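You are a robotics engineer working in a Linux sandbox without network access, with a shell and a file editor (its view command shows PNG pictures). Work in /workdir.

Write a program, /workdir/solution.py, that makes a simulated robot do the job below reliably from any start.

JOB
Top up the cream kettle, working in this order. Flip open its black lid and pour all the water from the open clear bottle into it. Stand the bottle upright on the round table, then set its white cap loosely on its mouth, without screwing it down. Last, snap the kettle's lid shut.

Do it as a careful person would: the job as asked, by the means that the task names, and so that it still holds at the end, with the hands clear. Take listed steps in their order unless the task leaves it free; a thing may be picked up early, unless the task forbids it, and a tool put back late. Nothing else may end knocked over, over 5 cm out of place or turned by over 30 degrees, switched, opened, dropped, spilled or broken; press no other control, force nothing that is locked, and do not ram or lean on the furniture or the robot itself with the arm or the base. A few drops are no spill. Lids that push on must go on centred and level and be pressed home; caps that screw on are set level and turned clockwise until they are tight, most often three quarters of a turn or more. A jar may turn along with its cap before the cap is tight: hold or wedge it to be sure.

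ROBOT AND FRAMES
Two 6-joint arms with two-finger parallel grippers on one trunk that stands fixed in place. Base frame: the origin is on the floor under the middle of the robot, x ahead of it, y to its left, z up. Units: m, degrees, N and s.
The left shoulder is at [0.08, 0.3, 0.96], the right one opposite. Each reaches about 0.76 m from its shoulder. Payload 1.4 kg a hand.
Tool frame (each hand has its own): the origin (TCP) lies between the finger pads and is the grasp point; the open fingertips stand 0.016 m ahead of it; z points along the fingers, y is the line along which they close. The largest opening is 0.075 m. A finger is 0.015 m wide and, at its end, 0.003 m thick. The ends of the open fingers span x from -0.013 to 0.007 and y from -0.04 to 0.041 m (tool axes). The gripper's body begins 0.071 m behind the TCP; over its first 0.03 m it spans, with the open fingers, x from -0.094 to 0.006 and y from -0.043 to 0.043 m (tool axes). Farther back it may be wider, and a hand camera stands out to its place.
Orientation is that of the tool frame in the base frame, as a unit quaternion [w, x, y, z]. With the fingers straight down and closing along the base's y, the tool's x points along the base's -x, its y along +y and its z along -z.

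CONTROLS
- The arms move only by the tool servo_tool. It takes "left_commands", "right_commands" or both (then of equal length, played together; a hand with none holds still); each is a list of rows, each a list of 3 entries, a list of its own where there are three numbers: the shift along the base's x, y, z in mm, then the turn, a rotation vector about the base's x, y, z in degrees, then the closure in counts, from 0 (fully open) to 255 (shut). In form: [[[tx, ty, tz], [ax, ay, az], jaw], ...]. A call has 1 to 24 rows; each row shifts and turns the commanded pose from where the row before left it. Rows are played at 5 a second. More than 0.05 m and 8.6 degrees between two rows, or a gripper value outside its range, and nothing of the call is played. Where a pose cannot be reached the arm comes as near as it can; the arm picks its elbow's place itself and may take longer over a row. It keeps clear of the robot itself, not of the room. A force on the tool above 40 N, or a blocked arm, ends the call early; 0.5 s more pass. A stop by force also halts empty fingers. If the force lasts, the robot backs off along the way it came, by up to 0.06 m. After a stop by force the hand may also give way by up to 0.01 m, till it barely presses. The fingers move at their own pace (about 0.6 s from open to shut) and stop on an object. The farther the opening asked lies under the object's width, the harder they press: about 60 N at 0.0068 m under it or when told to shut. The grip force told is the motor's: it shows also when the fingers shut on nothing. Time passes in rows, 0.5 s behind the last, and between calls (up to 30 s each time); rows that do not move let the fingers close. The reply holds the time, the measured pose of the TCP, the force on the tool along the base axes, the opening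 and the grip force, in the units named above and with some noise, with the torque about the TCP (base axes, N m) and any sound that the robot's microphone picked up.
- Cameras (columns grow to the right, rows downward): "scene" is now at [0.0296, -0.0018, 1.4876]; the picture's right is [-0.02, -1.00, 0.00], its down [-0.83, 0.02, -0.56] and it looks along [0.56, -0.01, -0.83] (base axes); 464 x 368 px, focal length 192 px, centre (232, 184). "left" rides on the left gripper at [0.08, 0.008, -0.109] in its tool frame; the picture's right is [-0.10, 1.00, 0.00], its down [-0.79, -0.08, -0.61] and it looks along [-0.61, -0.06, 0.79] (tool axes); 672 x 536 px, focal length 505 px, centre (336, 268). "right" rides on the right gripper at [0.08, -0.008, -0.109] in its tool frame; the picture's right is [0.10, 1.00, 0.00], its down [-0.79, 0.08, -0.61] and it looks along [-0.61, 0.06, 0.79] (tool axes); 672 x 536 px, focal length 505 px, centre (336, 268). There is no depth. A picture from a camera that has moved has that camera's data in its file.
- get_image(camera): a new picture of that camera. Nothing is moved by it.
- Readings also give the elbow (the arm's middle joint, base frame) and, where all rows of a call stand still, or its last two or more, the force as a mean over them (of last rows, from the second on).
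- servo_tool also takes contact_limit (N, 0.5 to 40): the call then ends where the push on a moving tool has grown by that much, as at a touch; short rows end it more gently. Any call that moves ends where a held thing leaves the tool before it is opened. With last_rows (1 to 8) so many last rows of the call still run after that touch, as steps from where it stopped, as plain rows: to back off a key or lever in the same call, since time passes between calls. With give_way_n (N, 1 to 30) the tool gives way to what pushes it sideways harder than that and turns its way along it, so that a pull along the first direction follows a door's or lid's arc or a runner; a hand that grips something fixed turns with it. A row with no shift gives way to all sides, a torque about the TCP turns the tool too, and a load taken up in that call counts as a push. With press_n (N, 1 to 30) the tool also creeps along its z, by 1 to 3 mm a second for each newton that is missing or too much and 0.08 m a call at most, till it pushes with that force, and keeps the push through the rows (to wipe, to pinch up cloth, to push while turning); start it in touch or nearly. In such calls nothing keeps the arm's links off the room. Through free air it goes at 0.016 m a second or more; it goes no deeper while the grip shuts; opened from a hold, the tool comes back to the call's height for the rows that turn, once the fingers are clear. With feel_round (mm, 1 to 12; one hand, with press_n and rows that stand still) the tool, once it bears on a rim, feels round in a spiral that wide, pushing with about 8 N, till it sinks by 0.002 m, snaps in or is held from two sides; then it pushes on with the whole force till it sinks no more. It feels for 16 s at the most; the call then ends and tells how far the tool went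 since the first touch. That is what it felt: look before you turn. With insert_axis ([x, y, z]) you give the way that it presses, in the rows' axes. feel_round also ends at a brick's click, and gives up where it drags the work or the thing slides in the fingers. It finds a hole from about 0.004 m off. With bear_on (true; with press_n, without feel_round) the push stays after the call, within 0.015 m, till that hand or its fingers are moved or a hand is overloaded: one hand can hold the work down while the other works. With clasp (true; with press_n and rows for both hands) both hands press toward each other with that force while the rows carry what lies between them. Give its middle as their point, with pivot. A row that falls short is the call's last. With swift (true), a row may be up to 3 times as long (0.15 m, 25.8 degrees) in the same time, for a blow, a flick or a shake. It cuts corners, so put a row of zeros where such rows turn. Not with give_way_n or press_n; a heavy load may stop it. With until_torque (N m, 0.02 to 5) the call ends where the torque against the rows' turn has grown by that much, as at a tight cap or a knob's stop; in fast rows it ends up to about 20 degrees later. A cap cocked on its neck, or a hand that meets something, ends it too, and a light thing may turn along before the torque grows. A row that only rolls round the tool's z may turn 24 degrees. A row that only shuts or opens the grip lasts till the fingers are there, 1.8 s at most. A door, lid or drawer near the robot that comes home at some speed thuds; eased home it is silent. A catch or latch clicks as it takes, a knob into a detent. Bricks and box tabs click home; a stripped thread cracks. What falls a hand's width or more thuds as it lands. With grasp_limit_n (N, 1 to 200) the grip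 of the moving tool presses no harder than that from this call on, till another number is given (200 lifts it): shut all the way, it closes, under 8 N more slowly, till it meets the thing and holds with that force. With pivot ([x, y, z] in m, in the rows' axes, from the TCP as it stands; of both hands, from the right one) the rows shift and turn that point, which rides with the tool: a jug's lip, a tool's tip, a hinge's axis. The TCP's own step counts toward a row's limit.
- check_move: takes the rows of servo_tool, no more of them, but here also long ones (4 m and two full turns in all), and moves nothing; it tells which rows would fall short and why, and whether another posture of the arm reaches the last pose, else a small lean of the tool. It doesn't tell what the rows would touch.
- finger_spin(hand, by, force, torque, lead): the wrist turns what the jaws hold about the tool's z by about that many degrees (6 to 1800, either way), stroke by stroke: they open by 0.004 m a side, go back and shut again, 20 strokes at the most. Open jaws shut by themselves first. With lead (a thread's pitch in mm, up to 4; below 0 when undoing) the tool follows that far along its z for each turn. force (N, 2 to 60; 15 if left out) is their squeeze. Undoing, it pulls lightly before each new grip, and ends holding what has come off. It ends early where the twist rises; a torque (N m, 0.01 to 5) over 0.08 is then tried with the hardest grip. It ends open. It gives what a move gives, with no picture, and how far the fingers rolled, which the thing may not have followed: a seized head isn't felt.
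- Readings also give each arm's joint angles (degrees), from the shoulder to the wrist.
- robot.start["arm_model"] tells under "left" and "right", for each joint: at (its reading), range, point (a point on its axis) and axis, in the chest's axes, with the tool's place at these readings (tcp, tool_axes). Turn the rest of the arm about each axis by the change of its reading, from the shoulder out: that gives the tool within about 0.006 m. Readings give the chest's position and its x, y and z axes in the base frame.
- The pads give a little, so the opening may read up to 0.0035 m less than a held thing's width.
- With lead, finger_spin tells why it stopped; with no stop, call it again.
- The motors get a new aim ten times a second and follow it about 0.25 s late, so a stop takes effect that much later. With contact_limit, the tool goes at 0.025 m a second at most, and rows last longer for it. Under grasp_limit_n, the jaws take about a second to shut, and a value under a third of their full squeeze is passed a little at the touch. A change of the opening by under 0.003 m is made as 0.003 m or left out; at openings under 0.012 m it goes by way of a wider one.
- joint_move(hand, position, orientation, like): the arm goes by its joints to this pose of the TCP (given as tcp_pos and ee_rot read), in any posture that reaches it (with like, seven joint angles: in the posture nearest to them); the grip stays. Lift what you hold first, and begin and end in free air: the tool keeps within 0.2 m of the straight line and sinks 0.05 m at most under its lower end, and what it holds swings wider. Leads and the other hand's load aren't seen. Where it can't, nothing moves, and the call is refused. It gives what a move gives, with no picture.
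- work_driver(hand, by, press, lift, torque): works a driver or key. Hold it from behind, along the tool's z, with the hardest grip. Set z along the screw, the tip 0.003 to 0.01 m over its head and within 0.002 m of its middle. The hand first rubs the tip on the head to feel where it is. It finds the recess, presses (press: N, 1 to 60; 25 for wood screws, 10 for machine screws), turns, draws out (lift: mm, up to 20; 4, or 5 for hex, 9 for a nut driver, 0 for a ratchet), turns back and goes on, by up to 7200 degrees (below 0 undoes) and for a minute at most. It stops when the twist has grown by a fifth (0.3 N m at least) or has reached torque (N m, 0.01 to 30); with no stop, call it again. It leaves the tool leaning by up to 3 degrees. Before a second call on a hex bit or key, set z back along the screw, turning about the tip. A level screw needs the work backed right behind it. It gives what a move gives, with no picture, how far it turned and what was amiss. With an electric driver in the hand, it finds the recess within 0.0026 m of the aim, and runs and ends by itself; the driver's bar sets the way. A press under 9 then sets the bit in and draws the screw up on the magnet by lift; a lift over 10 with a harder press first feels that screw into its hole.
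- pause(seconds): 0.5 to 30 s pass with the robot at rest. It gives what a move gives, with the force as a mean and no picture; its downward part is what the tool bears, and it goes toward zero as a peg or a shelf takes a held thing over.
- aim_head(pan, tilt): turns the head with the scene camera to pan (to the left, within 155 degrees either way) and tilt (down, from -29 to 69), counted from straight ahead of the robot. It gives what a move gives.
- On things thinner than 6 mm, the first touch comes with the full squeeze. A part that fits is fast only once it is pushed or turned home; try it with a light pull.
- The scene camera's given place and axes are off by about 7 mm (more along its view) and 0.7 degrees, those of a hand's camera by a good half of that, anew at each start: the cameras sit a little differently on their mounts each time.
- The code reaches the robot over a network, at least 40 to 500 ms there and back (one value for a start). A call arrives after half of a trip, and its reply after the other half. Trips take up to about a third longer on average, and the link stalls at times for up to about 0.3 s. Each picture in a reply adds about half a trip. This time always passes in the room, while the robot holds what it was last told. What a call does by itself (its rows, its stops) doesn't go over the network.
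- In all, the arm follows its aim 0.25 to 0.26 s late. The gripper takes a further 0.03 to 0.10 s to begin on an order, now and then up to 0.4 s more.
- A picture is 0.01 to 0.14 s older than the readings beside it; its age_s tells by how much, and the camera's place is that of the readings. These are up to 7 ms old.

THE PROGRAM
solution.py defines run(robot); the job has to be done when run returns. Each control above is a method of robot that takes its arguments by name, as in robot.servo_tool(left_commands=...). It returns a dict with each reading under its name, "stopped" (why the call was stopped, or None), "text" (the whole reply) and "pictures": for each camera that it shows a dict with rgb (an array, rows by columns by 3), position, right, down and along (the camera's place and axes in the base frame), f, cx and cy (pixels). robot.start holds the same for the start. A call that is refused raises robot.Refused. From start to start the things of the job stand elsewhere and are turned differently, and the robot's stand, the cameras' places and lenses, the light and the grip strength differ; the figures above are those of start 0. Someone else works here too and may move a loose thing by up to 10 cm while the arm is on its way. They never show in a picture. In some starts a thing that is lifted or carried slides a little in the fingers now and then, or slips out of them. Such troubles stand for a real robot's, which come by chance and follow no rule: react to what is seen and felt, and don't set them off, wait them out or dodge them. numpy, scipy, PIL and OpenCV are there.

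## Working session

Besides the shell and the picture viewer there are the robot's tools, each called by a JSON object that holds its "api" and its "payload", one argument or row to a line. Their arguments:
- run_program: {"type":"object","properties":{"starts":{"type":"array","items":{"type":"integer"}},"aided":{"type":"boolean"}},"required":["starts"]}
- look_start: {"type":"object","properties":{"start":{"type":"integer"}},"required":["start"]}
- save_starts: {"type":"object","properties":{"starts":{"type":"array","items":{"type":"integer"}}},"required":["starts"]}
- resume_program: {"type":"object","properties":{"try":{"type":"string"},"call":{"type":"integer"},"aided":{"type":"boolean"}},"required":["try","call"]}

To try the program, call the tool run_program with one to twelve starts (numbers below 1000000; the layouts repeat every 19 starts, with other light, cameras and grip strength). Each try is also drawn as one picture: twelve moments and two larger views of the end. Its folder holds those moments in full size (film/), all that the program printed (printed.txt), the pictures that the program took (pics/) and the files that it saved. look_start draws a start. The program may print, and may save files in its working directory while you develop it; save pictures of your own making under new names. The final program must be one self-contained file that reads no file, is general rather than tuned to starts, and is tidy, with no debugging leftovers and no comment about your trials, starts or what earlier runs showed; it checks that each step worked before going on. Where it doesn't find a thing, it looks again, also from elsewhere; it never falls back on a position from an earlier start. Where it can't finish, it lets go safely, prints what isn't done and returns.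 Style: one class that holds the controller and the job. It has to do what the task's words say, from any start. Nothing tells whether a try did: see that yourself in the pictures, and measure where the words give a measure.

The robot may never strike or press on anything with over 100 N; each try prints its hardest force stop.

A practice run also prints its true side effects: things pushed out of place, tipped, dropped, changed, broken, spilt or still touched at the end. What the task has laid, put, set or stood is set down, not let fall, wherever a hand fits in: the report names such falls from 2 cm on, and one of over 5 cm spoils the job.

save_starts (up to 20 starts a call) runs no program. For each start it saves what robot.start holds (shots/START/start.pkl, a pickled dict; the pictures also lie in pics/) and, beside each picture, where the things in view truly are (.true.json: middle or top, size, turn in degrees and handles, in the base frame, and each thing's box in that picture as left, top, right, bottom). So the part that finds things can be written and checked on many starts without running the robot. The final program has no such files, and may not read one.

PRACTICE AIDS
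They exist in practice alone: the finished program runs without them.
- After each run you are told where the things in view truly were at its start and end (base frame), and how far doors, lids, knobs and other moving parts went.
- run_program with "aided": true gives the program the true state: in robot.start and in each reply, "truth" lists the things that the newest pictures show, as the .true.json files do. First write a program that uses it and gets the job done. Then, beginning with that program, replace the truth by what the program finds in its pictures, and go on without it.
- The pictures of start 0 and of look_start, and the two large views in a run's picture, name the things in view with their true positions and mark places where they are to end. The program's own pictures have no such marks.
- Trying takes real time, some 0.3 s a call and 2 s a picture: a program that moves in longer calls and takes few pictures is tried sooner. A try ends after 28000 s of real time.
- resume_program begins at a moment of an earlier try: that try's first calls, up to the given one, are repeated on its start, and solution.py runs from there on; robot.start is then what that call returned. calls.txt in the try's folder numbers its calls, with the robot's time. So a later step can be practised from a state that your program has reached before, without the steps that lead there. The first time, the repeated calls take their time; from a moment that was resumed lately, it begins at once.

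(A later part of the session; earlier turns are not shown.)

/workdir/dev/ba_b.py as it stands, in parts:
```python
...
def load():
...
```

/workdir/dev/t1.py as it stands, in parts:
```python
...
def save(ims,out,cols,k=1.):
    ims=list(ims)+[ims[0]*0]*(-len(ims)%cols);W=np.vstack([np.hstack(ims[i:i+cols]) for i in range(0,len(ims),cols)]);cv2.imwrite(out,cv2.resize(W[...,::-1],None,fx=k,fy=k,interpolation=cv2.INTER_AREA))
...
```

```bash
cd /workdir; cut -c1-250 runs/015_start5/trace.txt | grep -v "   off" | sed -n 1,330p
```

```text
>> survey
#1 pic left
#2 t2.1 servo_tool left n5 p[0.367 0.339 0.98 ] F[-0.6 -0.5 -2. ] T[ 0.02 -0.03  0.03] w0.0751 g0.1   
#3 t3.9 servo_tool left n6 p[0.361 0.38  1.09 ] F[ 0.2  0.4 -3.3] T[ 0.02 -0.07 -0.06] w0.0751 g0.1   
#4 pic right
#5 t5.8 servo_tool right n5 p[ 0.368 -0.34   0.978] F[-0.3  0.4 -2.3] T[-0.06  0.01 -0.06] w0.0751 g0.1   
#6 t7.6 servo_tool right n6 p[ 0.362 -0.38   1.09 ] F[-2.7  2.  -4.8] T[-0.01 -0.1   0.01] w0.0751 g0.0   
#7 t8.9 aim_head right n0 p[ 0.362 -0.38   1.09 ] F[-0.7  0.8 -2.5] T[-0.01 -0.03  0.05] w0.0751 g0.0   
#8 pic scene
>> find
#9 t12.8 servo_tool left n8 p[0.419 0.226 0.967] F[0.1 2.  1.6] T[0.02 0.01 0.03] w0.0751 g0.1   
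#10 pic left
   look left ('kettle', 0.597) table:0.57 bottle:0.80 kettle:0.72 lid:0.77 | jump left 5.6/2.3 table 4.0/0.0 kettle 4.4/0.9 bottle 3.6/0.0 lid 4.4/0.9 | err kettle[-5.  0.  0.] bottle[-7.  2.  0.] cap[140. 100.   0.] lid 0.0 -0.0
#11 t17.0 servo_tool left n9 p[0.366 0.379 1.09 ] F[ 0.8 -0.8 -1.3] T[ 0.02 -0.05  0.  ] w0.0751 g0.0   
#12 t19.4 servo_tool right n9 p[ 0.407 -0.222  0.955] F[-0.7 -0.9  1.9] T[-0.02  0.08 -0.09] w0.0751 g0.0   
#13 pic right
   look right ('bottle', 0.597) table:0.64 kettle:0.91 bottle:0.69 | jump right 8.5/2.5 kettle 1.2/0.2 lid 1.2/0.2 | err kettle[-5.  1.  0.] bottle[-7.  3.  0.] cap[140. 100.   0.] lid 0.0 -0.0
#14 t23.1 servo_tool right n10 p[ 0.452 -0.036  0.915] F[-5.2 -4.8 -2.2] T[0.06 0.01 0.07] w0.0751 g0.0   
#15 pic right
   look right ('cap', 0.597) table:0.61 bottle:0.72 | jump right 4.7/0.8 bottle 1.1/0.0 | err kettle[-5.  1.  0.] bottle[-6.  2.  0.] cap[140. 100.   0.] lid 0.0 -0.0
#16 t25.7 servo_tool right n5 p[ 0.399 -0.048  0.873] F[4.5 4.7 0.2] T[ 0.03  0.1  -0.05] w0.0751 g0.0   
#17 pic right
   look right ('cap', 0.597) table:0.40 kettle:0.68 bottle:0.82 | jump right 2.8/0.3 | err kettle[-6.  0.  0.] bottle[-6.  1.  0.] cap[140. 100.   0.] lid 0.0 -0.0
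#18 t28.2 servo_tool right n6 p[ 0.337 -0.036  0.912] F[1.1 2.2 0.8] T[-0.1  -0.02  0.06] w0.0751 g0.1   
#19 pic right
   look right ('cap', 0.597) table:0.46 kettle:0.77 bottle:0.73 cap:0.61 | jump right 1.2/0.2 cap 175.7/0.0 | err kettle[-5.  0.  0.] bottle[-6.  1.  0.] cap[-6.  1.  0.] lid 0.0 -0.0
<< find  46.6s
<< survey  68.7s
== survey19 after call 19
>> open_lid
   plan [('left', np.float64(3.0), array([-21.,  16., 118., -18.,  -0.,   0.]), array([  8.,  37., 115., -67., -52., -92.]))] 0.2s
#20 t32.4 servo_tool right n13 p[ 0.367 -0.383  1.093] F[ 0.9  0.5 -0.9] T[-0.02 -0.07 -0.09] w0.0751 g0.0   
#21 t34.9 servo_tool left n9 p[0.422 0.209 0.986] F[-2.6  0.6 -0.4] T[0.04 0.   0.04] w0.0751 g0.1   
#22 pic left
   look left ('kettle', 0.13) table:0.56 bottle:0.84 kettle:0.66 lid:0.73 | jump | err kettle[-5.  0.  0.] bottle[-6.  1.  0.] cap[-6.  1.  0.] lid 0.0 -0.0
#23 t38.0 servo_tool left n8 p[0.481 0.139 0.973] F[ 3.6 -0.7  0.1] T[ 0.05  0.02 -0.05] w0.0751 g0.1   
#24 pic left
   look left ('kettle',) lid:0.55 | jump left 2.3/0.3 | err kettle[-5.  0.  0.] bottle[-6.  1.  0.] cap[-6.  1.  0.] lid 0.0 -0.0
#25 t40.4 servo_tool left n7 p[0.511 0.128 0.958] F[-4.   1.6 -0.3] T[ 0.05  0.06 -0.04] w0.0751 g0.0   
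#26 t41.6 servo_tool left n3 p[0.515 0.126 0.96 ] F[-5.5  2.6  0.6] T[0.07 0.12 0.02] w0.0751 g0.2   
#27 pic left
   look left ('kettle',) lid:0.64 | jump left 1.4/0.2 | err kettle[-5.  0.  0.] bottle[-6.  1.  0.] cap[-6.  1.  0.] lid 0.0 -0.0
#28 t43.6 servo_tool left n5 p[0.54  0.118 0.947] F[-6.8  2.7  1.1] T[0.06 0.08 0.06] w0.0751 g0.0   
#29 t48.0 servo_tool left n2 p[0.541 0.117 0.95 ] F[-3.6  1.6 -0.2] T[ 0.04 -0.03 -0.03] w0.0231 g17.6   
#30 t53.5 servo_tool left n24 p[0.565 0.21  0.997] F[-1.3 -1.6  3.3] T[0.14 0.07 0.04] w0.0231 g16.3   
#31 t54.3 servo_tool left n1 p[0.565 0.21  0.997] F[-4.3 -2.2  2. ] T[ 0.   -0.16  0.03] w0.0228 g15.7   
#32 t55.9 servo_tool left n2 p[0.564 0.21  0.998] F[-0.4  1.   0.6] T[ 0.   -0.01  0.05] w0.05 g0.1   
#33 t57.9 servo_tool left n7 p[0.53  0.271 0.987] F[ 3.   0.  -0.1] T[ 0.04  0.09 -0.01] w0.05 g0.0   
#34 t59.1 servo_tool left n2 p[0.53  0.271 0.987] F[ 2.1  1.3 -1.7] T[-0.03  0.03  0.04] w0.0748 g0.1   
>> lid_is_open left
#35 t63.0 servo_tool left n16 p[0.417 0.177 1.026] F[-3.6  1.3 -2.8] T[-0.05 -0.02  0.01] w0.0748 g0.0   
#36 pic left
   look left ('kettle', 0.13) table:0.37 bottle:0.72 kettle:0.77 | jump lid 1.6/0.3 | err kettle[-6.  1.  0.] bottle[-6.  1.  0.] cap[-6.  1.  0.] lid 82.0 82.0
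#37 t66.4 servo_tool left n8 p[0.368 0.38  1.096] F[ 1.3 -0.3 -1.5] T[ 0.02 -0.07 -0.01] w0.0748 g0.1   
#38 pic scene
   look scene ('kettle',) table:0.83 bottle:0.59 kettle:0.78 lid:0.84 | jump | err kettle[-5.  1.  0.] bottle[-6.  1.  0.] cap[-6.  1.  0.] lid 82.0 82.0
<< lid_is_open True 16.8s
<< open_lid  84.5s
== open_lid38 after call 38
>> pour
>> pick_bottle
   pour_plan left 0.125 2.39 0.3s
   pour_plan left 0.111 2.34 0.3s
   pour_plan left 0.095 2.14 0.2s
   pour_plan right 0.125 2.9 0.8s
   pour_plan right 0.111 2.88 0.7s
   pour_plan right 0.095 2.8 0.6s
#39 t72.6 servo_tool right n9 p[ 0.423 -0.215  0.955] F[2.  0.9 3.2] T[-0.02  0.08 -0.09] w0.0751 g0.0   
#40 pic right
   look right ('bottle', 0.13) table:0.66 kettle:0.89 bottle:0.70 | jump | err kettle[-6.  1.  0.] bottle[-6.  1.  0.] cap[-6.  1.  0.] lid 82.0 82.0
#41 t76.0 servo_tool right n11 p[ 0.448 -0.125  0.851] F[0.9 0.2 3.6] T[-0.05  0.06  0.01] w0.0751 g0.0   
#42 pic right
   look right ('bottle',) bottle:0.61 | jump right 3.0/0.2 | err kettle[-6.  1.  0.] bottle[-5.  1.  0.] cap[-5.  1.  0.] lid 82.0 82.0
#43 t78.4 servo_tool right n6 p[ 0.481 -0.129  0.843] F[-5.1 -3.9  4.3] T[ 0.04 -0.04  0.02] w0.0751 g0.1   
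#44 t79.6 servo_tool right n3 p[ 0.484 -0.129  0.84 ] F[-2.5 -2.3  1.3] T[ 0.14 -0.09 -0.02] w0.0751 g0.0   
#45 pic right
   look right ('bottle',) table:0.81 bottle:0.64 | jump right 1.3/0.3 | err kettle[-6.  1.  0.] bottle[-6.  1.  0.] cap[-5.  1.  0.] lid 82.0 82.0
#46 t82.3 servo_tool right n8 p[ 0.533 -0.136  0.83 ] F[-2.5  0.1  2. ] T[ 0.06 -0.02 -0.02] w0.0751 g0.0   
#47 t83.5 servo_tool right n3 p[ 0.532 -0.136  0.826] F[-2.3 -1.2  2.8] T[ 0.05 -0.01 -0.03] w0.0751 g0.0   
#48 t85.3 servo_tool right n2 p[ 0.532 -0.135  0.826] F[-2.   0.   2.4] T[-0.03  0.02 -0.07] w0.0615 g29.5   
#49 t88.0 servo_tool right n10 p[ 0.53  -0.136  0.858] F[ 1.8  0.3 -6.3] T[-0.03  0.   -0.01] w0.0615 g29.1   
>> weigh right
<< weigh 4.825551038574667 0.0s
<< pick_bottle  44.3s
== pick_bottle49 after call 49
>> bring_to_kettle
   pour_plan right 0.094 2.8 0.7s
#50 t93.7 servo_tool right n21 p[0.42  0.17  0.952] F[-3.9 -5.5 -1.7] T[-0.07  0.    0.05] w0.0615 g29.2   
>> weigh right
<< weigh 3.0212903871888472 0.0s
#51 t95.3 servo_tool right n5 p[0.42 0.17 0.94] F[-0.3 -1.7 -1.9] T[-0.01 -0.03  0.03] w0.0615 g29.5   
#52 t98.8 servo_tool left n14 p[0.382 0.292 1.028] F[ 1.6 -0.1  1.8] T[0.03 0.02 0.  ] w0.0748 g0.0   
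#53 pic left
   look left ('bottle', 0.13) table:0.59 kettle:0.66 bottle:0.81 | jump left 1.8/0.2 table 1.0/0.0 kettle 1.3/0.2 bottle 5.4/0.5 lid 1.6/0.2 | err kettle[-5. -0.  0.] bottle[-4.  2.  2.] cap[-5.  0.  0.] lid 82.0 82.0
#54 t102.8 servo_tool left n14 p[0.365 0.378 1.089] F[ 0.  -1.  -3.2] T[0.03 0.05 0.03] w0.0748 g0.0   
   hold change [-1.728 -0.24  -3.904 -0.141  0.39   0.   ] grasp [ 0.001 -0.     0.098] tilt 0.5296196122280156 0
#55 pic scene
   look scene ('kettle',) table:0.74 kettle:0.82 lid:0.84 | jump | err kettle[-5.  0.  0.] bottle[-4.  2.  1.] cap[-5.  0.  0.] lid 82.0 82.0
<< bring_to_kettle  33.7s
== bring_to_kettle55 after call 55
#56 t107.3 servo_tool right n16 p[0.444 0.166 0.958] F[-9.2 -9.  -5.2] T[ 0.04 -0.24 -0.03] w0.0615 g29.5   
#57 t108.5 servo_tool right n3 p[0.444 0.166 0.958] F[-5.7 -4.5 -4.2] T[ 0.04 -0.19 -0.03] w0.0615 g29.0   
>> weigh right
<< weigh 2.487861242718974 0.0s
#58 t110.3 servo_tool right n6 p[0.446 0.164 0.958] F[-3.8 -3.1 -3.9] T[-0.01 -0.13 -0.04] w0.0615 g29.3   
#59 t111.5 servo_tool right n3 p[0.446 0.164 0.958] F[-3.2 -3.4 -3.8] T[ 0.03 -0.22 -0.05] w0.0615 g28.7   
>> weigh right
<< weigh 2.431952609429708 0.0s
#60 t113.1 servo_tool right n5 p[0.451 0.164 0.964] F[-5.7 -4.5 -4.2] T[ 0.04 -0.18 -0.03] w0.0615 g29.0   
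#61 t114.3 servo_tool right n3 p[0.451 0.164 0.963] F[-5.9 -4.8 -4. ] T[ 0.01 -0.19 -0.01] w0.0615 g28.9   
>> weigh right
<< weigh 2.3759841965951063 0.0s
#62 t116.1 servo_tool right n6 p[0.452 0.164 0.967] F[-6.  -5.  -4.6] T[-0.02 -0.17 -0.02] w0.0615 g28.6   
#63 t117.3 servo_tool right n3 p[0.452 0.164 0.967] F[-6.4 -5.2 -5. ] T[ 0.   -0.21 -0.01] w0.0615 g29.3   
>> weigh right
<< weigh 2.5122488939369996 0.0s
#64 t119.1 servo_tool right n6 p[0.454 0.165 0.974] F[-6.8 -4.7 -5.3] T[-0.04 -0.26 -0.04] w0.0615 g29.5   
#65 t120.3 servo_tool right n3 p[0.454 0.165 0.974] F[-6.4 -4.5 -5.4] T[ 0.   -0.23 -0.04] w0.0615 g29.2   
>> weigh right
<< weigh 2.5101881534219332 0.0s
#66 t122.1 servo_tool right n6 p[0.456 0.165 0.98 ] F[-12.6  -8.7  -5.9] T[-0.07 -0.19 -0.07] w0.0615 g29.0   
#67 t123.3 servo_tool right n3 p[0.456 0.165 0.98 ] F[-5.7 -4.6 -5.2] T[-0.04 -0.18 -0.05] w0.0615 g29.5   
>> weigh right
<< weigh 2.573270237799833 0.0s
#68 t125.1 servo_tool right n6 p[0.458 0.166 0.99 ] F[ 2.5  2.3 -0.6] T[-0.1  -0.09 -0.02] w0.0615 g28.9   
#69 t126.3 servo_tool right n3 p[0.458 0.166 0.989] F[ 1.8  1.6 -1.1] T[-0.15 -0.09 -0.09] w0.0615 g27.4   
>> weigh right
<< weigh 2.2001665406426874 0.0s
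#70 t128.0 servo_tool right n5 p[0.46  0.165 1.003] F[-11.4  -7.4  -4.4] T[ 0.   -0.18 -0.05] w0.0612 g28.5   
#71 t129.2 servo_tool right n3 p[0.46  0.165 1.003] F[-5.1 -2.3 -2.7] T[-0.07 -0.1  -0.08] w0.0612 g27.8   
>> weigh right
<< weigh 1.214045949734941 0.0s
#72 t130.8 servo_tool right n5 p[0.462 0.164 1.01 ] F[-2.3 -2.6 -0.8] T[-0.02 -0.08  0.  ] w0.0612 g26.9   
#73 t131.9 servo_tool right n3 p[0.462 0.164 1.01 ] F[-2.7 -0.9 -1. ] T[-0.07 -0.09 -0.04] w0.0609 g26.5   
>> weigh right
<< weigh 0.5039428777042705 0.0s
#74 t133.6 servo_tool right n5 p[0.466 0.162 1.017] F[0.4 0.8 0.7] T[-0.04 -0.07 -0.04] w0.0609 g25.6   
#75 t134.8 servo_tool right n3 p[0.466 0.162 1.017] F[0.5 1.3 0.3] T[-0.03 -0.01 -0.02] w0.0609 g25.4   
>> weigh right
<< weigh 0.0059407583854019785 0.0s
#76 t136.4 servo_tool right n5 p[0.472 0.16  1.019] F[3.7 2.2 0.4] T[-0.05  0.   -0.07] w0.0609 g25.6   
#77 t137.6 servo_tool right n3 p[0.472 0.16  1.019] F[-3.  -1.3  0.3] T[ 0.01 -0.05 -0.02] w0.0609 g26.0   
>> weigh right
<< weigh 0.14258106769345533 0.0s
#78 t139.3 servo_tool right n5 p[0.478 0.158 1.027] F[9.7 4.5 1.7] T[-0.02 -0.01  0.05] w0.0609 g25.3   
#79 t140.5 servo_tool right n3 p[0.478 0.157 1.025] F[1.9 1.3 0.8] T[-0.01 -0.05 -0.01] w0.0609 g25.5   
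>> weigh right
<< weigh 0.3320833729462487 0.0s
#80 t142.6 servo_tool right n5 p[0.483 0.155 1.034] F[-4.9 -2.8 -0.8] T[-0.02 -0.08 -0.05] w0.0605 g26.6   
#81 t143.8 servo_tool right n3 p[0.483 0.155 1.034] F[-5.  -3.  -0.4] T[-0.01  0.   -0.03] w0.0605 g26.6   
>> weigh right
<< weigh 0.30040586297442945 0.0s
#82 t148.0 servo_tool right n18 p[0.483 0.155 1.034] F[-4.5 -2.4 -0.6] T[-0.01 -0.04 -0.03] w0.0605 g26.3   
#83 t153.2 servo_tool right n23 p[0.42  0.169 0.942] F[ 0.5 -0.6  0.6] T[-0.04  0.08  0.04] w0.0595 g28.0   
#84 t156.8 servo_tool left n14 p[0.382 0.292 1.026] F[2.4 0.  2.4] T[ 0.07 -0.02  0.06] w0.0748 g0.0   
#85 pic left
   look left ('bottle', 0.13) table:0.69 kettle:0.75 bottle:0.77 | jump left 1.1/0.1 bottle 4.0/0.4 | err kettle[-4. -0.  0.] bottle[-4.  4.  2.] cap[-5. -0.  0.] lid 82.0 81.8
#86 t160.8 servo_tool left n14 p[0.365 0.378 1.089] F[ 1.8 -1.   0.2] T[-0.03  0.05 -0.04] w0.0748 g0.1   
   hold change [-2.83  -0.122  0.258  0.052 -0.431  0.   ] grasp [0.005 0.    0.098] tilt 1.6329654497714312 1
<< pour  502.4s
== pour86 after call 86
>> stand_bottle
>> set_down bottle
#87 t167.7 servo_tool right n20 p[ 0.548 -0.082  0.884] F[-3.3 -2.2  2.4] T[ 0.01 -0.1   0.07] w0.0564 g27.8   
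>> weigh right
<< weigh -0.11551247080134891 0.0s
#88 t171.3 servo_tool left n14 p[0.487 0.029 0.981] F[ 3.2 -1.   3.4] T[0.09 0.09 0.05] w0.0748 g0.0   
#89 pic left
   look left ('bottle', 0.13) table:0.56 bottle:0.80 | jump left 3.0/0.3 bottle 5.6/0.6 | err kettle[-4. -1.  0.] bottle[-2. -0.  1.] cap[-5. -0.  0.] lid 82.0 81.8
#90 t175.3 servo_tool left n14 p[0.369 0.377 1.096] F[3.3 0.5 3. ] T[ 0.02 -0.03 -0.03] w0.0748 g0.0   
   hold change [-3.375  0.555  2.519  0.256 -0.509  0.   ] grasp [0.009 0.    0.095] tilt 0.9329644606818694 1
#91 t176.9 servo_tool right n5 p[ 0.553 -0.083  0.854] F[-3.8 -1.6  3.1] T[-0.04  0.04  0.02] w0.0564 g27.6   
#92 t178.6 servo_tool right n5 p[ 0.553 -0.084  0.831] F[-2.9 -0.5  4.1] T[-0.02  0.12 -0.05] w0.0558 g23.9   
>> lower bottle
#93 t179.8 servo_tool right n3 p[ 0.553 -0.084  0.828] F[-2.  -0.7  3.2] T[-0.02  0.07  0.02] w0.0558 g28.0   
#94 t181.0 servo_tool right n3 p[ 0.553 -0.083  0.827] F[-3.9 -2.6  4. ] T[-0.02  0.14  0.01] w0.0558 g27.3   
#95 t182.2 servo_tool right n3 p[ 0.555 -0.083  0.827] F[-2.5 -2.   3.6] T[ 0.01  0.04 -0.06] w0.0558 g27.4   
#96 t183.4 servo_tool right n3 p[ 0.557 -0.081  0.827] F[-3.  -1.6  3. ] T[0.   0.05 0.06] w0.0558 g27.8   
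#97 t184.6 servo_tool right n3 p[ 0.557 -0.082  0.827] F[-1.2 -0.5  1.4] T[ 0.   -0.04  0.  ] w0.0558 g27.6   
<< lower  12.1s
#98 t185.8 servo_tool right n2 p[ 0.557 -0.082  0.827] F[-1.9 -1.2  2.4] T[-0.01  0.04 -0.04] w0.0748 g0.1   
#99 t188.2 servo_tool right n9 p[ 0.489 -0.102  0.848] F[ 4.4  1.2 -5.9] T[-0.05  0.02  0.07] w0.0748 g0.0   
<< set_down  60.5s
#100 t191.0 servo_tool right n10 p[ 0.447 -0.137  0.931] F[-7.2 -2.1 -2. ] T[-0.02 -0.12 -0.09] w0.0748 g0.0   
#101 pic right
   look right ('bottle', 0.13) table:0.61 kettle:0.92 bottle:0.71 | jump right 1.3/0.3 bottle 6.3/0.0 | err kettle[-3. -0.  0.] bottle[-4. -0.  0.] cap[-4.  0.  0.] lid 82.0 81.8
<< stand_bottle  67.2s
== stand_bottle101 after call 101
>> cap_bottle
>> pick_cap
#102 t194.4 servo_tool right n11 p[ 0.364 -0.384  1.094] F[ 0.3 -0.3 -1.2] T[-0.01 -0.06  0.03] w0.0748 g0.1   
#103 t197.6 servo_tool right n12 p[ 0.389 -0.235  0.843] F[-4.   0.3  2. ] T[-0.04 -0.02 -0.08] w0.0748 g0.1   
#104 pic right
   look right ('cap', 0.13) table:0.48 kettle:0.93 bottle:0.84 cap:0.62 | jump right 2.3/0.1 | err kettle[-3. -0.  0.] bottle[-4. -0.  0.] cap[-4.  0.  0.] lid 82.0 81.8
#105 t200.4 servo_tool right n8 p[ 0.373 -0.198  0.807] F[ 4.2  0.8 -2. ] T[-0.01  0.08  0.09] w0.0748 g0.1   
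#106 pic right
   look right ('cap',) table:0.51 kettle:1.08 bottle:0.79 cap:0.58 | jump right 2.3/0.2 | err kettle[-3. -0.  0.] bottle[-5. -0.  0.] cap[-4.  1.  0.] lid 82.0 81.8
#107 t203.0 servo_tool right n7 p[ 0.391 -0.191  0.773] F[-5.7 -1.5  2.8] T[ 0.    0.   -0.02] w0.0748 g0.1   
#108 t204.2 servo_tool right n3 p[ 0.396 -0.19   0.774] F[-3.1 -1.2  1.5] T[-0.01  0.01  0.03] w0.0748 g0.0   
#109 pic right
   look right ('cap',) table:0.51 kettle:1.09 bottle:0.76 cap:0.64 | jump | err kettle[-3. -0.  0.] bottle[-5. -1.  0.] cap[-4.  1.  0.] lid 82.0 81.8
#110 t206.6 servo_tool right n6 p[ 0.414 -0.184  0.743] F[-1.7  0.2  1.3] T[0.02 0.04 0.03] w0.0748 g0.0   
#111 pic right
   look right ('cap',) table:0.49 bottle:0.74 cap:0.70 | jump | err kettle[-4. -0.  0.] bottle[-5. -1.  0.] cap[-4.  1.  0.] lid 82.0 81.8
#112 t210.2 servo_tool right n2 p[ 0.416 -0.184  0.744] F[-1.2  0.   0.5] T[-0.03  0.01 -0.01] w0.0544 g11.9   
#113 pic right
   look right ('cap',) table:0.50 kettle:1.11 bottle:0.75 cap:0.70 | jump cap 1.1/0.7 | err kettle[-4. -0.  0.] bottle[-5. -1.  0.] cap[-3.  1.  0.] lid 82.0 81.8
#114 t212.8 servo_tool right n8 p[ 0.417 -0.184  0.788] F[ 1.3  0.1 -2.7] T[ 0.03 -0.03  0.02] w0.0544 g12.2   
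<< pick_cap  42.7s
== pick_cap114 after call 114
#115 t216.6 servo_tool right n15 p[ 0.54  -0.089  0.972] F[-7.8 -3.4 -3.3] T[ 0.03 -0.05  0.05] w0.0541 g10.0   
#116 pic right
   look right ('bottle',) table:0.62 kettle:0.63 cap:0.43 bottle:0.47 | jump right 1.6/0.1 cap 1.4/1.0 lid 1.3/0.3 | err kettle[-3. -0.  0.] bottle[-5. -1.  0.] cap[-2.  1. -1.] lid 82.0 81.8
#117 t218.8 servo_tool right n5 p[ 0.54  -0.088  0.942] F[4.8 1.8 1.4] T[ 0.02  0.09 -0.01] w0.0541 g9.6   
#118 t220.0 servo_tool right n3 p[ 0.54  -0.086  0.942] F[ 0.8  0.9 -0.6] T[-0.03  0.04  0.05] w0.0541 g10.0   
#119 t221.2 servo_tool right n3 p[ 0.542 -0.085  0.943] F[3.5 1.2 0.1] T[0.   0.   0.08] w0.0541 g9.5   
#120 pic right
   look right ('bottle',) table:0.57 kettle:0.64 cap:0.53 bottle:0.67 | jump right 1.1/0.2 cap 1.2/0.2 | err kettle[-3. -0.  0.] bottle[-5. -1.  0.] cap[-2.  1. -1.] lid 82.0 81.8
#121 t223.2 servo_tool right n4 p[ 0.542 -0.085  0.935] F[4.2 1.7 0.8] T[-0.03  0.02  0.04] w0.0541 g9.7   
#122 t224.4 servo_tool right n3 p[ 0.541 -0.086  0.929] F[6.6 3.1 0.6] T[0.02 0.07 0.02] w0.0541 g9.5   
#123 t225.6 servo_tool right n3 p[ 0.541 -0.086  0.93 ] F[ 2.9  0.6 -1.4] T[0.08 0.01 0.01] w0.0541 g9.5   
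#124 pic right
   look right ('bottle',) table:0.63 kettle:0.67 cap:0.56 bottle:0.66 | jump | err kettle[-3. -0.  0.] bottle[-5. -1.  0.] cap[-2.  0. -1.] lid 82.0 81.8
#125 t227.4 servo_tool right n3 p[ 0.541 -0.086  0.932] F[ 2.   1.3 -1.8] T[ 0.05 -0.02 -0.01] w0.0541 g9.5   
#126 t228.6 servo_tool right n3 p[ 0.541 -0.087  0.932] F[-0.8 -1.3 -2.8] T[ 0.07 -0.05 -0.03] w0.0541 g9.7   
#127 t229.8 servo_tool right n3 p[ 0.542 -0.087  0.937] F[-1.6 -1.2 -2.3] T[ 0.04  0.   -0.01] w0.0541 g9.7   
#128 pic right
   look right ('bottle',) table:0.60 kettle:0.64 cap:0.52 bottle:0.64 | jump | err kettle[-3. -1.  0.] bottle[-5. -1.  0.] cap[-2.  0.  0.] lid 82.0 81.8
>> lower cap
#129 t231.6 servo_tool right n3 p[ 0.543 -0.086  0.934] F[2.5 0.6 0.3] T[-0.04  0.01  0.02] w0.0541 g9.4   
#130 t232.8 servo_tool right n3 p[ 0.543 -0.087  0.932] F[1.8 1.1 1.4] T[-0.05  0.09 -0.03] w0.0541 g9.8   
#131 t234.0 servo_tool right n3 p[ 0.544 -0.087  0.929] F[-4.6 -0.8  0.5] T[ 0.   -0.02 -0.06] w0.0541 g9.8   
#132 t235.2 servo_tool right n3 p[ 0.543 -0.087  0.925] F[ 0.7 -0.2  0.9] T[-0.02  0.08  0.  ] w0.0541 g9.9   
#133 t236.4 servo_tool right n3 p[ 0.543 -0.087  0.921] F[-0.7  0.   0.8] T[-0.01  0.06  0.01] w0.0541 g9.8   
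#134 t237.6 servo_tool right n3 p[ 0.543 -0.087  0.919] F[0.7 1.5 2.9] T[-0.01  0.07 -0.01] w0.0541 g9.9   
#135 t238.8 servo_tool right n3 p[ 0.544 -0.086  0.918] F[-0.5  0.4  1.3] T[-0.04  0.06 -0.04] w0.0541 g9.2   
#136 t240.1 servo_tool right n3 p[ 0.543 -0.086  0.914] F[0.3 0.  1.5] T[-0.02  0.06 -0.01] w0.0541 g10.1   
#137 t241.3 servo_tool right n3 p[ 0.544 -0.086  0.911] F[1.  0.4 2.2] T[-0.03  0.17 -0.04] w0.0541 g9.9   
#138 t242.5 servo_tool right n3 p[ 0.546 -0.086  0.91 ] F[1.1 0.6 3.3] T[ 0.    0.13 -0.01] w0.0541 g9.5   
#139 t243.7 servo_tool right n3 p[ 0.549 -0.084  0.911] F[2.9 1.1 6.1] T[-0.12  0.16  0.02] w0.0541 g9.0   
!! lower Failure('the cap finds no support')
!! cap_bottle Failure('the cap finds no support')
>> withdraw
#140 t245.1 servo_tool left n4 p[0.367 0.378 1.096] F[1.6 0.  0.8] T[ 0.   -0.02 -0.03] w0.0748 g0.0   
#141 t246.1 servo_tool left n2 p[0.367 0.378 1.096] F[0.9 0.7 0.9] T[-0.02 -0.04 -0.03] w0.0748 g0.0   
#142 t247.5 servo_tool right n4 p[ 0.549 -0.084  0.911] F[2.3 1.  5.2] T[-0.09  0.16 -0.06] w0.0541 g9.4   
#143 t249.7 servo_tool right n8 p[ 0.547 -0.086  0.941] F[7.3 3.3 0.1] T[-0.05  0.04 -0.04] w0.0541 g9.6   
<< withdraw  15.6s
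== withdraw143 after call 143
>> find
#144 t251.9 servo_tool left n8 p[0.428 0.224 0.967] F[-0.2  1.5  2. ] T[0.03 0.06 0.03] w0.0748 g0.0   
#145 pic left
   look left ('kettle', 0.597) table:0.64 bottle:0.37 kettle:0.66 | jump | err kettle[-3. -1.  0.] bottle[ -5.   1. -28.] cap[-2.  1.  2.] lid 82.0 81.8
#146 t256.0 servo_tool left n8 p[0.451 0.026 0.964] F[-8.1  5.3 -2.6] T[-0.06 -0.06  0.06] w0.0748 g0.1   
#147 pic left
   look left ('bottle', 0.597) table:0.53 | jump left 1.2/0.3 | err kettle[-3. -1.  0.] bottle[ -5.   1. -28.] cap[-2.  1.  1.] lid 82.0 81.8
#148 t258.4 servo_tool left n5 p[0.428 0.05  1.041] F[-5.2  2.6 -4.5] T[-0.07 -0.03  0.02] w0.0748 g0.0   
#149 pic left
   look left ('bottle', 0.597) table:0.63 cap:0.46 bottle:0.53 | jump left 2.0/0.1 bottle 43.6/0.0 | err kettle[-3. -1.  0.] bottle[ 20. -34. -28.] cap[-2.  0.  2.] lid 82.0 81.8
<< find  30.0s
>> cap_bottle
#150 t260.9 servo_tool right n5 p[ 0.562 -0.123  0.972] F[-1.6 -0.2 -1.1] T[-0.01 -0.02  0.03] w0.0541 g9.6   
#151 pic right
   look right ('bottle',) table:0.52 kettle:0.69 cap:0.58 | jump right 1.6/0.2 cap 5.1/4.2 | err kettle[-3. -1.  0.] bottle[  8.   1. -59.] cap[-7. -2.  3.] lid 82.0 81.8
!! cap_bottle Failure('the cap and the bottle are not both in view')
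>> withdraw
#152 t262.9 servo_tool left n4 p[0.428 0.05  1.041] F[-4.3  2.5 -3.3] T[-0.05 -0.02  0.04] w0.0748 g0.0   
#153 t263.9 servo_tool left n2 p[0.428 0.05  1.041] F[-3.9  2.7 -3. ] T[-0.05  0.    0.01] w0.0748 g0.0   
#154 t265.2 servo_tool right n4 p[ 0.562 -0.123  0.972] F[-6.2 -0.7 -2.3] T[-0.03 -0.03  0.  ] w0.0541 g9.7   
#155 t267.2 servo_tool right n7 p[ 0.559 -0.125  1.014] F[-10.9  -3.4  -6.2] T[ 0.05 -0.09  0.02] w0.0541 g9.7   
#156 t270.3 servo_tool left n12 p[0.364 0.379 1.093] F[ 1.7 -0.7  0. ] T[-0.03 -0.05 -0.03] w0.0748 g0.2   
<< withdraw  23.8s
== withdraw156 after call 156
>> find
#157 t272.5 servo_tool left n8 p[0.427 0.224 0.967] F[-1.7  0.5  0.9] T[0.01 0.08 0.06] w0.0748 g0.0   
#158 pic left
   look left ('kettle', 0.597) table:0.68 kettle:0.68 | jump | err kettle[-3. -1.  0.] bottle[  10.    3. -102.] cap[-6. -2.  3.] lid 82.0 81.8
#159 t277.1 servo_tool left n9 p[ 0.441 -0.012  0.93 ] F[-3.9  3.6 -1.4] T[ 0.03  0.06 -0.04] w0.0748 g0.2   
#160 pic left
   look left ('bottle', 0.597) table:0.53 | jump left 1.8/0.2 | err kettle[-3. -1.  0.] bottle[  10.    3. -102.] cap[-6. -2.  3.] lid 82.0 81.8
#161 t279.8 servo_tool left n6 p[0.479 0.07  1.007] F[-10.4   4.1  -5.1] T[ 0.   -0.09  0.05] w0.0748 g0.1   
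#162 pic left
   look left ('bottle', 0.597) table:0.64 cap:0.54 | jump left 2.5/0.2 cap 1.5/0.1 | err kettle[-3. -1.  0.] bottle[  10.    2. -102.] cap[-5. -1.  3.] lid 82.0 81.8
#163 t282.4 servo_tool left n6 p[0.39  0.03  0.888] F[ 4.1 -2.1 -0.7] T[ 0.01  0.08 -0.04] w0.0748 g0.0   
#164 pic left
   look left ('bottle', 0.597) table:0.79 bottle:0.52 | jump left 2.9/0.3 bottle 141.6/0.0 | err kettle[-4. -1.  0.] bottle[  24. -138. -102.] cap[-5. -0.  3.] lid 82.0 81.8
<< find  35.6s
>> cap_bottle
#165 t285.7 servo_tool right n9 p[ 0.58  -0.266  0.961] F[11.1  0.9  2.4] T[-0.04  0.1   0.02] w0.0541 g8.9   
#166 pic right
   look right ('bottle',) table:0.51 cap:0.60 | jump right 3.0/0.4 cap 3.2/1.0 | err kettle[-4. -1.  0.] bottle[ -1.  -2. -49.] cap[-5.  1.  0.] lid 82.0 81.8
!! cap_bottle Failure('the cap and the bottle are not both in view')
>> withdraw
#167 t287.6 servo_tool left n4 p[0.39  0.03  0.888] F[ 3.8 -2.6 -0.6] T[ 0.    0.05 -0.04] w0.0748 g0.0   
#168 t288.6 servo_tool left n2 p[0.39  0.03  0.888] F[ 4.  -1.3  0.1] T[ 0.01  0.05 -0.04] w0.0748 g0.0   
#169 t290.0 servo_tool right n4 p[ 0.58  -0.266  0.961] F[ 5.2 -0.1  0.4] T[ 0.    0.09 -0.01] w0.0541 g9.4   
#170 t291.8 servo_tool right n6 p[ 0.577 -0.266  1.   ] F[-6.7  0.1 -3.7] T[ 0.01 -0.05 -0.02] w0.0541 g9.2   
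#171 t295.3 servo_tool left n14 p[0.368 0.379 1.092] F[-0.1 -0.6 -1.6] T[ 0.02 -0.09 -0.03] w0.0748 g0.1   
<< withdraw  23.4s
== withdraw171 after call 171
>> find
#172 t297.6 servo_tool left n8 p[0.426 0.223 0.965] F[-1.1  0.9  0.4] T[0.   0.03 0.07] w0.0748 g0.0   
#173 pic left
   look left ('kettle', 0.597) table:0.72 kettle:0.67 | jump | err kettle[-4. -1.  0.] bottle[  2.  -1. -89.] cap[-5. -0. -0.] lid 82.0 81.8
#174 t302.8 servo_tool left n13 p[ 0.463 -0.13   0.907] F[-1.3  2.3 -0.2] T[ 0.02  0.1  -0.08] w0.0748 g0.0   
#175 pic left
   look left ('bottle', 0.597) table:0.59 | jump left 3.1/0.4 | err kettle[-3. -1.  0.] bottle[  1.  -1. -89.] cap[-5.  1. -1.] lid 82.0 81.8
#176 t305.2 servo_tool left n5 p[ 0.481 -0.095  0.847] F[ 4.6 -4.8 -0.3] T[0.05 0.07 0.06] w0.0748 g0.2   
#177 pic left
   look left ('bottle', 0.597) table:0.71 | jump left 2.0/0.3 | err kettle[-3. -1.  0.] bottle[  1.  -1. -90.] cap[-5.  0. -1.] lid 82.0 81.8
#178 t307.9 servo_tool left n7 p[0.332 0.021 0.862] F[ 5.6 -4.6 -0.7] T[-0.09 -0.03 -0.06] w0.0748 g0.0   
#179 pic left
   look left ('bottle', 0.597) table:0.66 kettle:0.79 | jump | err kettle[-3. -1.  0.] bottle[  1.  -1. -90.] cap[-4.  1. -1.] lid 82.0 81.8
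#180 t310.5 servo_tool left n6 p[ 0.454 -0.059  0.842] F[-6.3  4.9  1. ] T[-0.03 -0.04 -0.05] w0.0748 g0.2   
#181 pic left
   look left ('bottle', 0.597) table:0.63 | jump left 1.1/0.1 | err kettle[-3. -1.  0.] bottle[  1.  -1. -90.] cap[-4.  0. -1.] lid 82.0 81.8
#182 t313.2 servo_tool left n7 p[ 0.544 -0.067  0.821] F[-0.9 -0.3  0.1] T[-0.02  0.02 -0.07] w0.0748 g0.0   
#183 pic left
   look left ('bottle', 0.597) table:0.68 | jump left 1.2/0.1 | err kettle[-3. -1.  0.] bottle[  1.  -1. -90.] cap[-4.  0. -1.] lid 82.0 81.8
#184 t315.9 servo_tool left n7 p[ 0.494 -0.046  0.848] F[ 5.2 -6.5  0.1] T[ 0.03  0.16 -0.07] w0.0748 g0.0   
#185 pic left
   look left ('bottle', 0.597) table:0.75 kettle:0.85 | jump left 4.1/0.4 | err kettle[-3. -1.  0.] bottle[  1.  -1. -90.] cap[-4.  0. -1.] lid 82.0 81.8
#186 t320.9 servo_tool left n14 p[0.433 0.247 0.846] F[-1.6 -0.6  1.8] T[0.04 0.03 0.07] w0.0748 g0.0   
#187 pic left
   look left ('bottle', 0.597) table:0.65 kettle:0.73 | jump left 2.8/0.2 | err kettle[-3. -1.  0.] bottle[  1.   0. -90.] cap[-5.  0. -1.] lid 82.0 81.8
#188 t323.3 servo_tool left n6 p[0.325 0.186 0.863] F[ 1.7  0.7 -1.5] T[-0.1  -0.03  0.  ] w0.0748 g0.2   
#189 pic left
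   look left ('bottle', 0.597) table:0.71 kettle:0.83 | jump left 1.5/0.2 | err kettle[-3. -1.  0.] bottle[  1.  -0. -90.] cap[-5.  0. -1.] lid 82.0 81.8
!! find Failure('the bottle is not to be found')
>> withdraw
```

View /workdir/runs/015_start5/film.png

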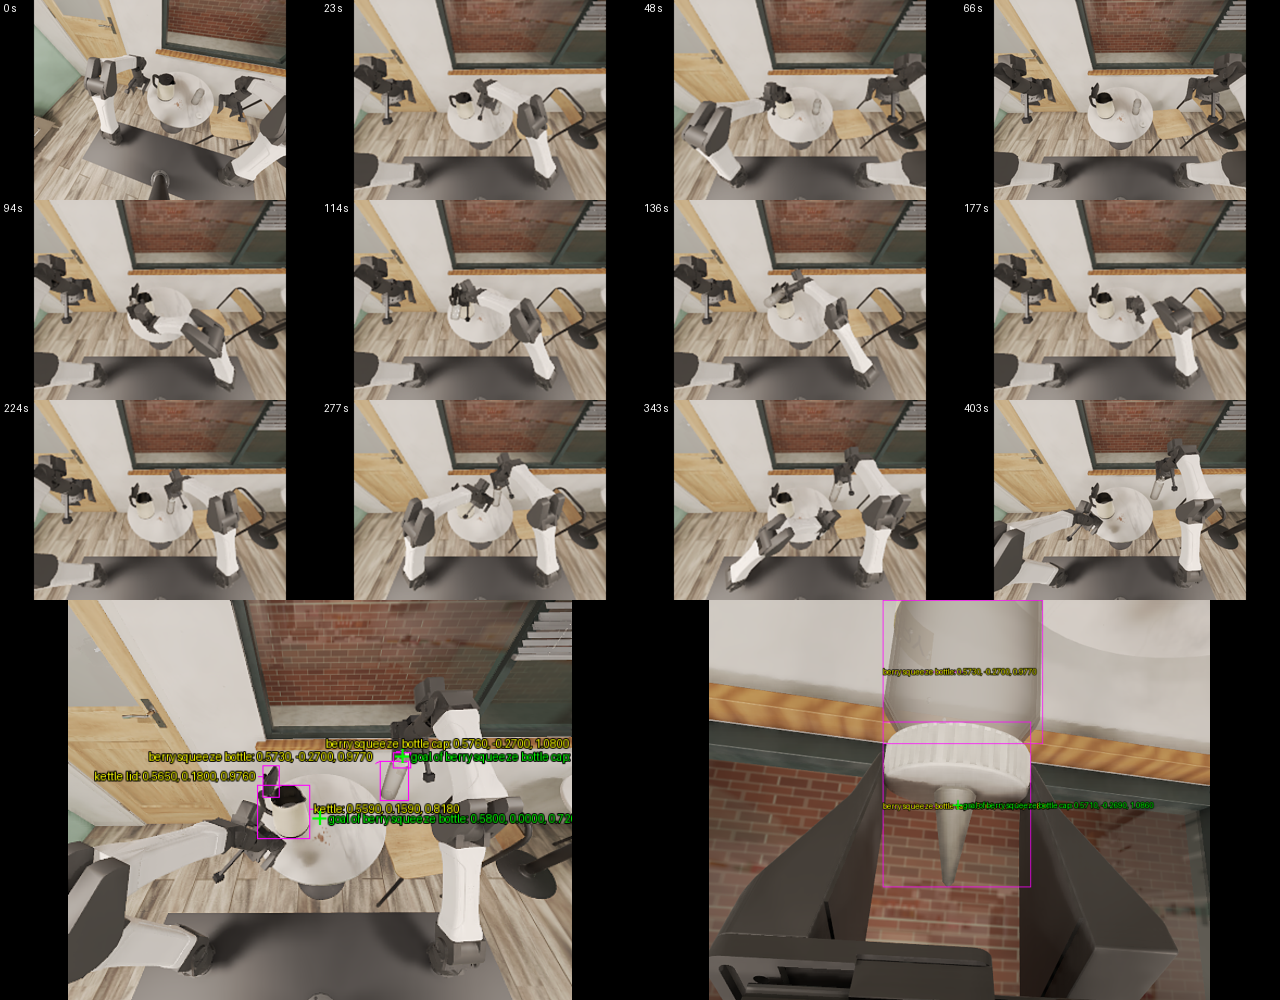

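```bash
cd /workdir; ls runs/015_start5/film runs/014_start5/film; tail -3 runs/014_start5/trace.txt | cut -c1-1500; python3 - <<'EOF'
import pickle
for f in ('128','145','151'):
    d,cam,pic,tr=pickle.load(open(f'/workdir/runs/015_start5/snap_{f}.pkl','rb'))
    print(f,[{k:v for k,v in t.items() if k!='box'} for t in tr if 'bottle' in t['name']])
EOF
python3 - <<'EOF'
from PIL import Image
a=Image.open('/workdir/runs/015_start5/film.png').crop((709,600,1210,1000)).resize((1002,800),Image.LANCZOS)
b=Image.open('/workdir/runs/014_start5/film.png').crop((640,600,1280,1000)).resize((1280,800),Image.LANCZOS)
W=Image.new('RGB',(1280,1600));W.paste(a,(0,0));W.paste(b,(0,800));W.save('/tmp/g.png')
EOF
```

```text
runs/014_start5/film:
00_126s.png
01_126s.png
02_133s.png
03_142s.png
04_150s.png
05_159s.png
06_159s.png
07_168s.png
08_181s.png
09_191s.png
10_202s.png
11_211s.png

runs/015_start5/film:
00_0s.png
01_23s.png
02_48s.png
03_66s.png
04_94s.png
05_114s.png
06_136s.png
07_177s.png
08_224s.png
09_277s.png
10_343s.png
11_403s.png
#132 t210.5 servo_tool right n10 p[ 0.524 -0.127  0.98 ] F[ 0.6  0.1 -1.8] T[ 0.03  0.   -0.02] w0.0751 g0.0   
#133 pic right
[{'name': 'berry squeeze bottle', 'centre': [0.549, -0.124, 0.807], 'size': [0.062, 0.062, 0.175], 'yaw': 62.0, 'tilt': 0, 'foot_top_z': [0.72, 0.895]}, {'name': 'berry squeeze bottle cap', 'centre': [0.549, -0.124, 0.911], 'size': [0.055, 0.054, 0.05], 'yaw': 2.0, 'tilt': 0, 'foot_top_z': [0.886, 0.936]}]
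128 [{'name': 'berry squeeze bottle', 'centre': [0.547, -0.09, 0.807], 'size': [0.062, 0.062, 0.175], 'yaw': 34.0, 'tilt': 0, 'foot_top_z': [0.72, 0.895]}, {'name': 'berry squeeze bottle cap', 'centre': [0.545, -0.091, 0.937], 'size': [0.055, 0.054, 0.05], 'yaw': 1.0, 'tilt': 0, 'foot_top_z': [0.911, 0.962]}]
145 [{'name': 'berry squeeze bottle', 'centre': [0.547, -0.092, 0.836], 'size': [0.062, 0.062, 0.175], 'yaw': 33.0, 'tilt': 2, 'foot_top_z': [0.748, 0.925]}, {'name': 'berry squeeze bottle cap', 'centre': [0.551, -0.09, 0.94], 'size': [0.055, 0.054, 0.05], 'yaw': 1.0, 'tilt': 2, 'foot_top_z': [0.913, 0.966]}]
151 [{'name': 'berry squeeze bottle', 'centre': [0.559, -0.127, 0.869], 'size': [0.062, 0.062, 0.175], 'yaw': 29.0, 'tilt': 4, 'foot_top_z': [0.779, 0.959]}, {'name': 'berry squeeze bottle cap', 'centre': [0.566, -0.125, 0.972], 'size': [0.055, 0.054, 0.05], 'yaw': -3.0, 'tilt': 4, 'foot_top_z': [0.945, 1.0]}]
```

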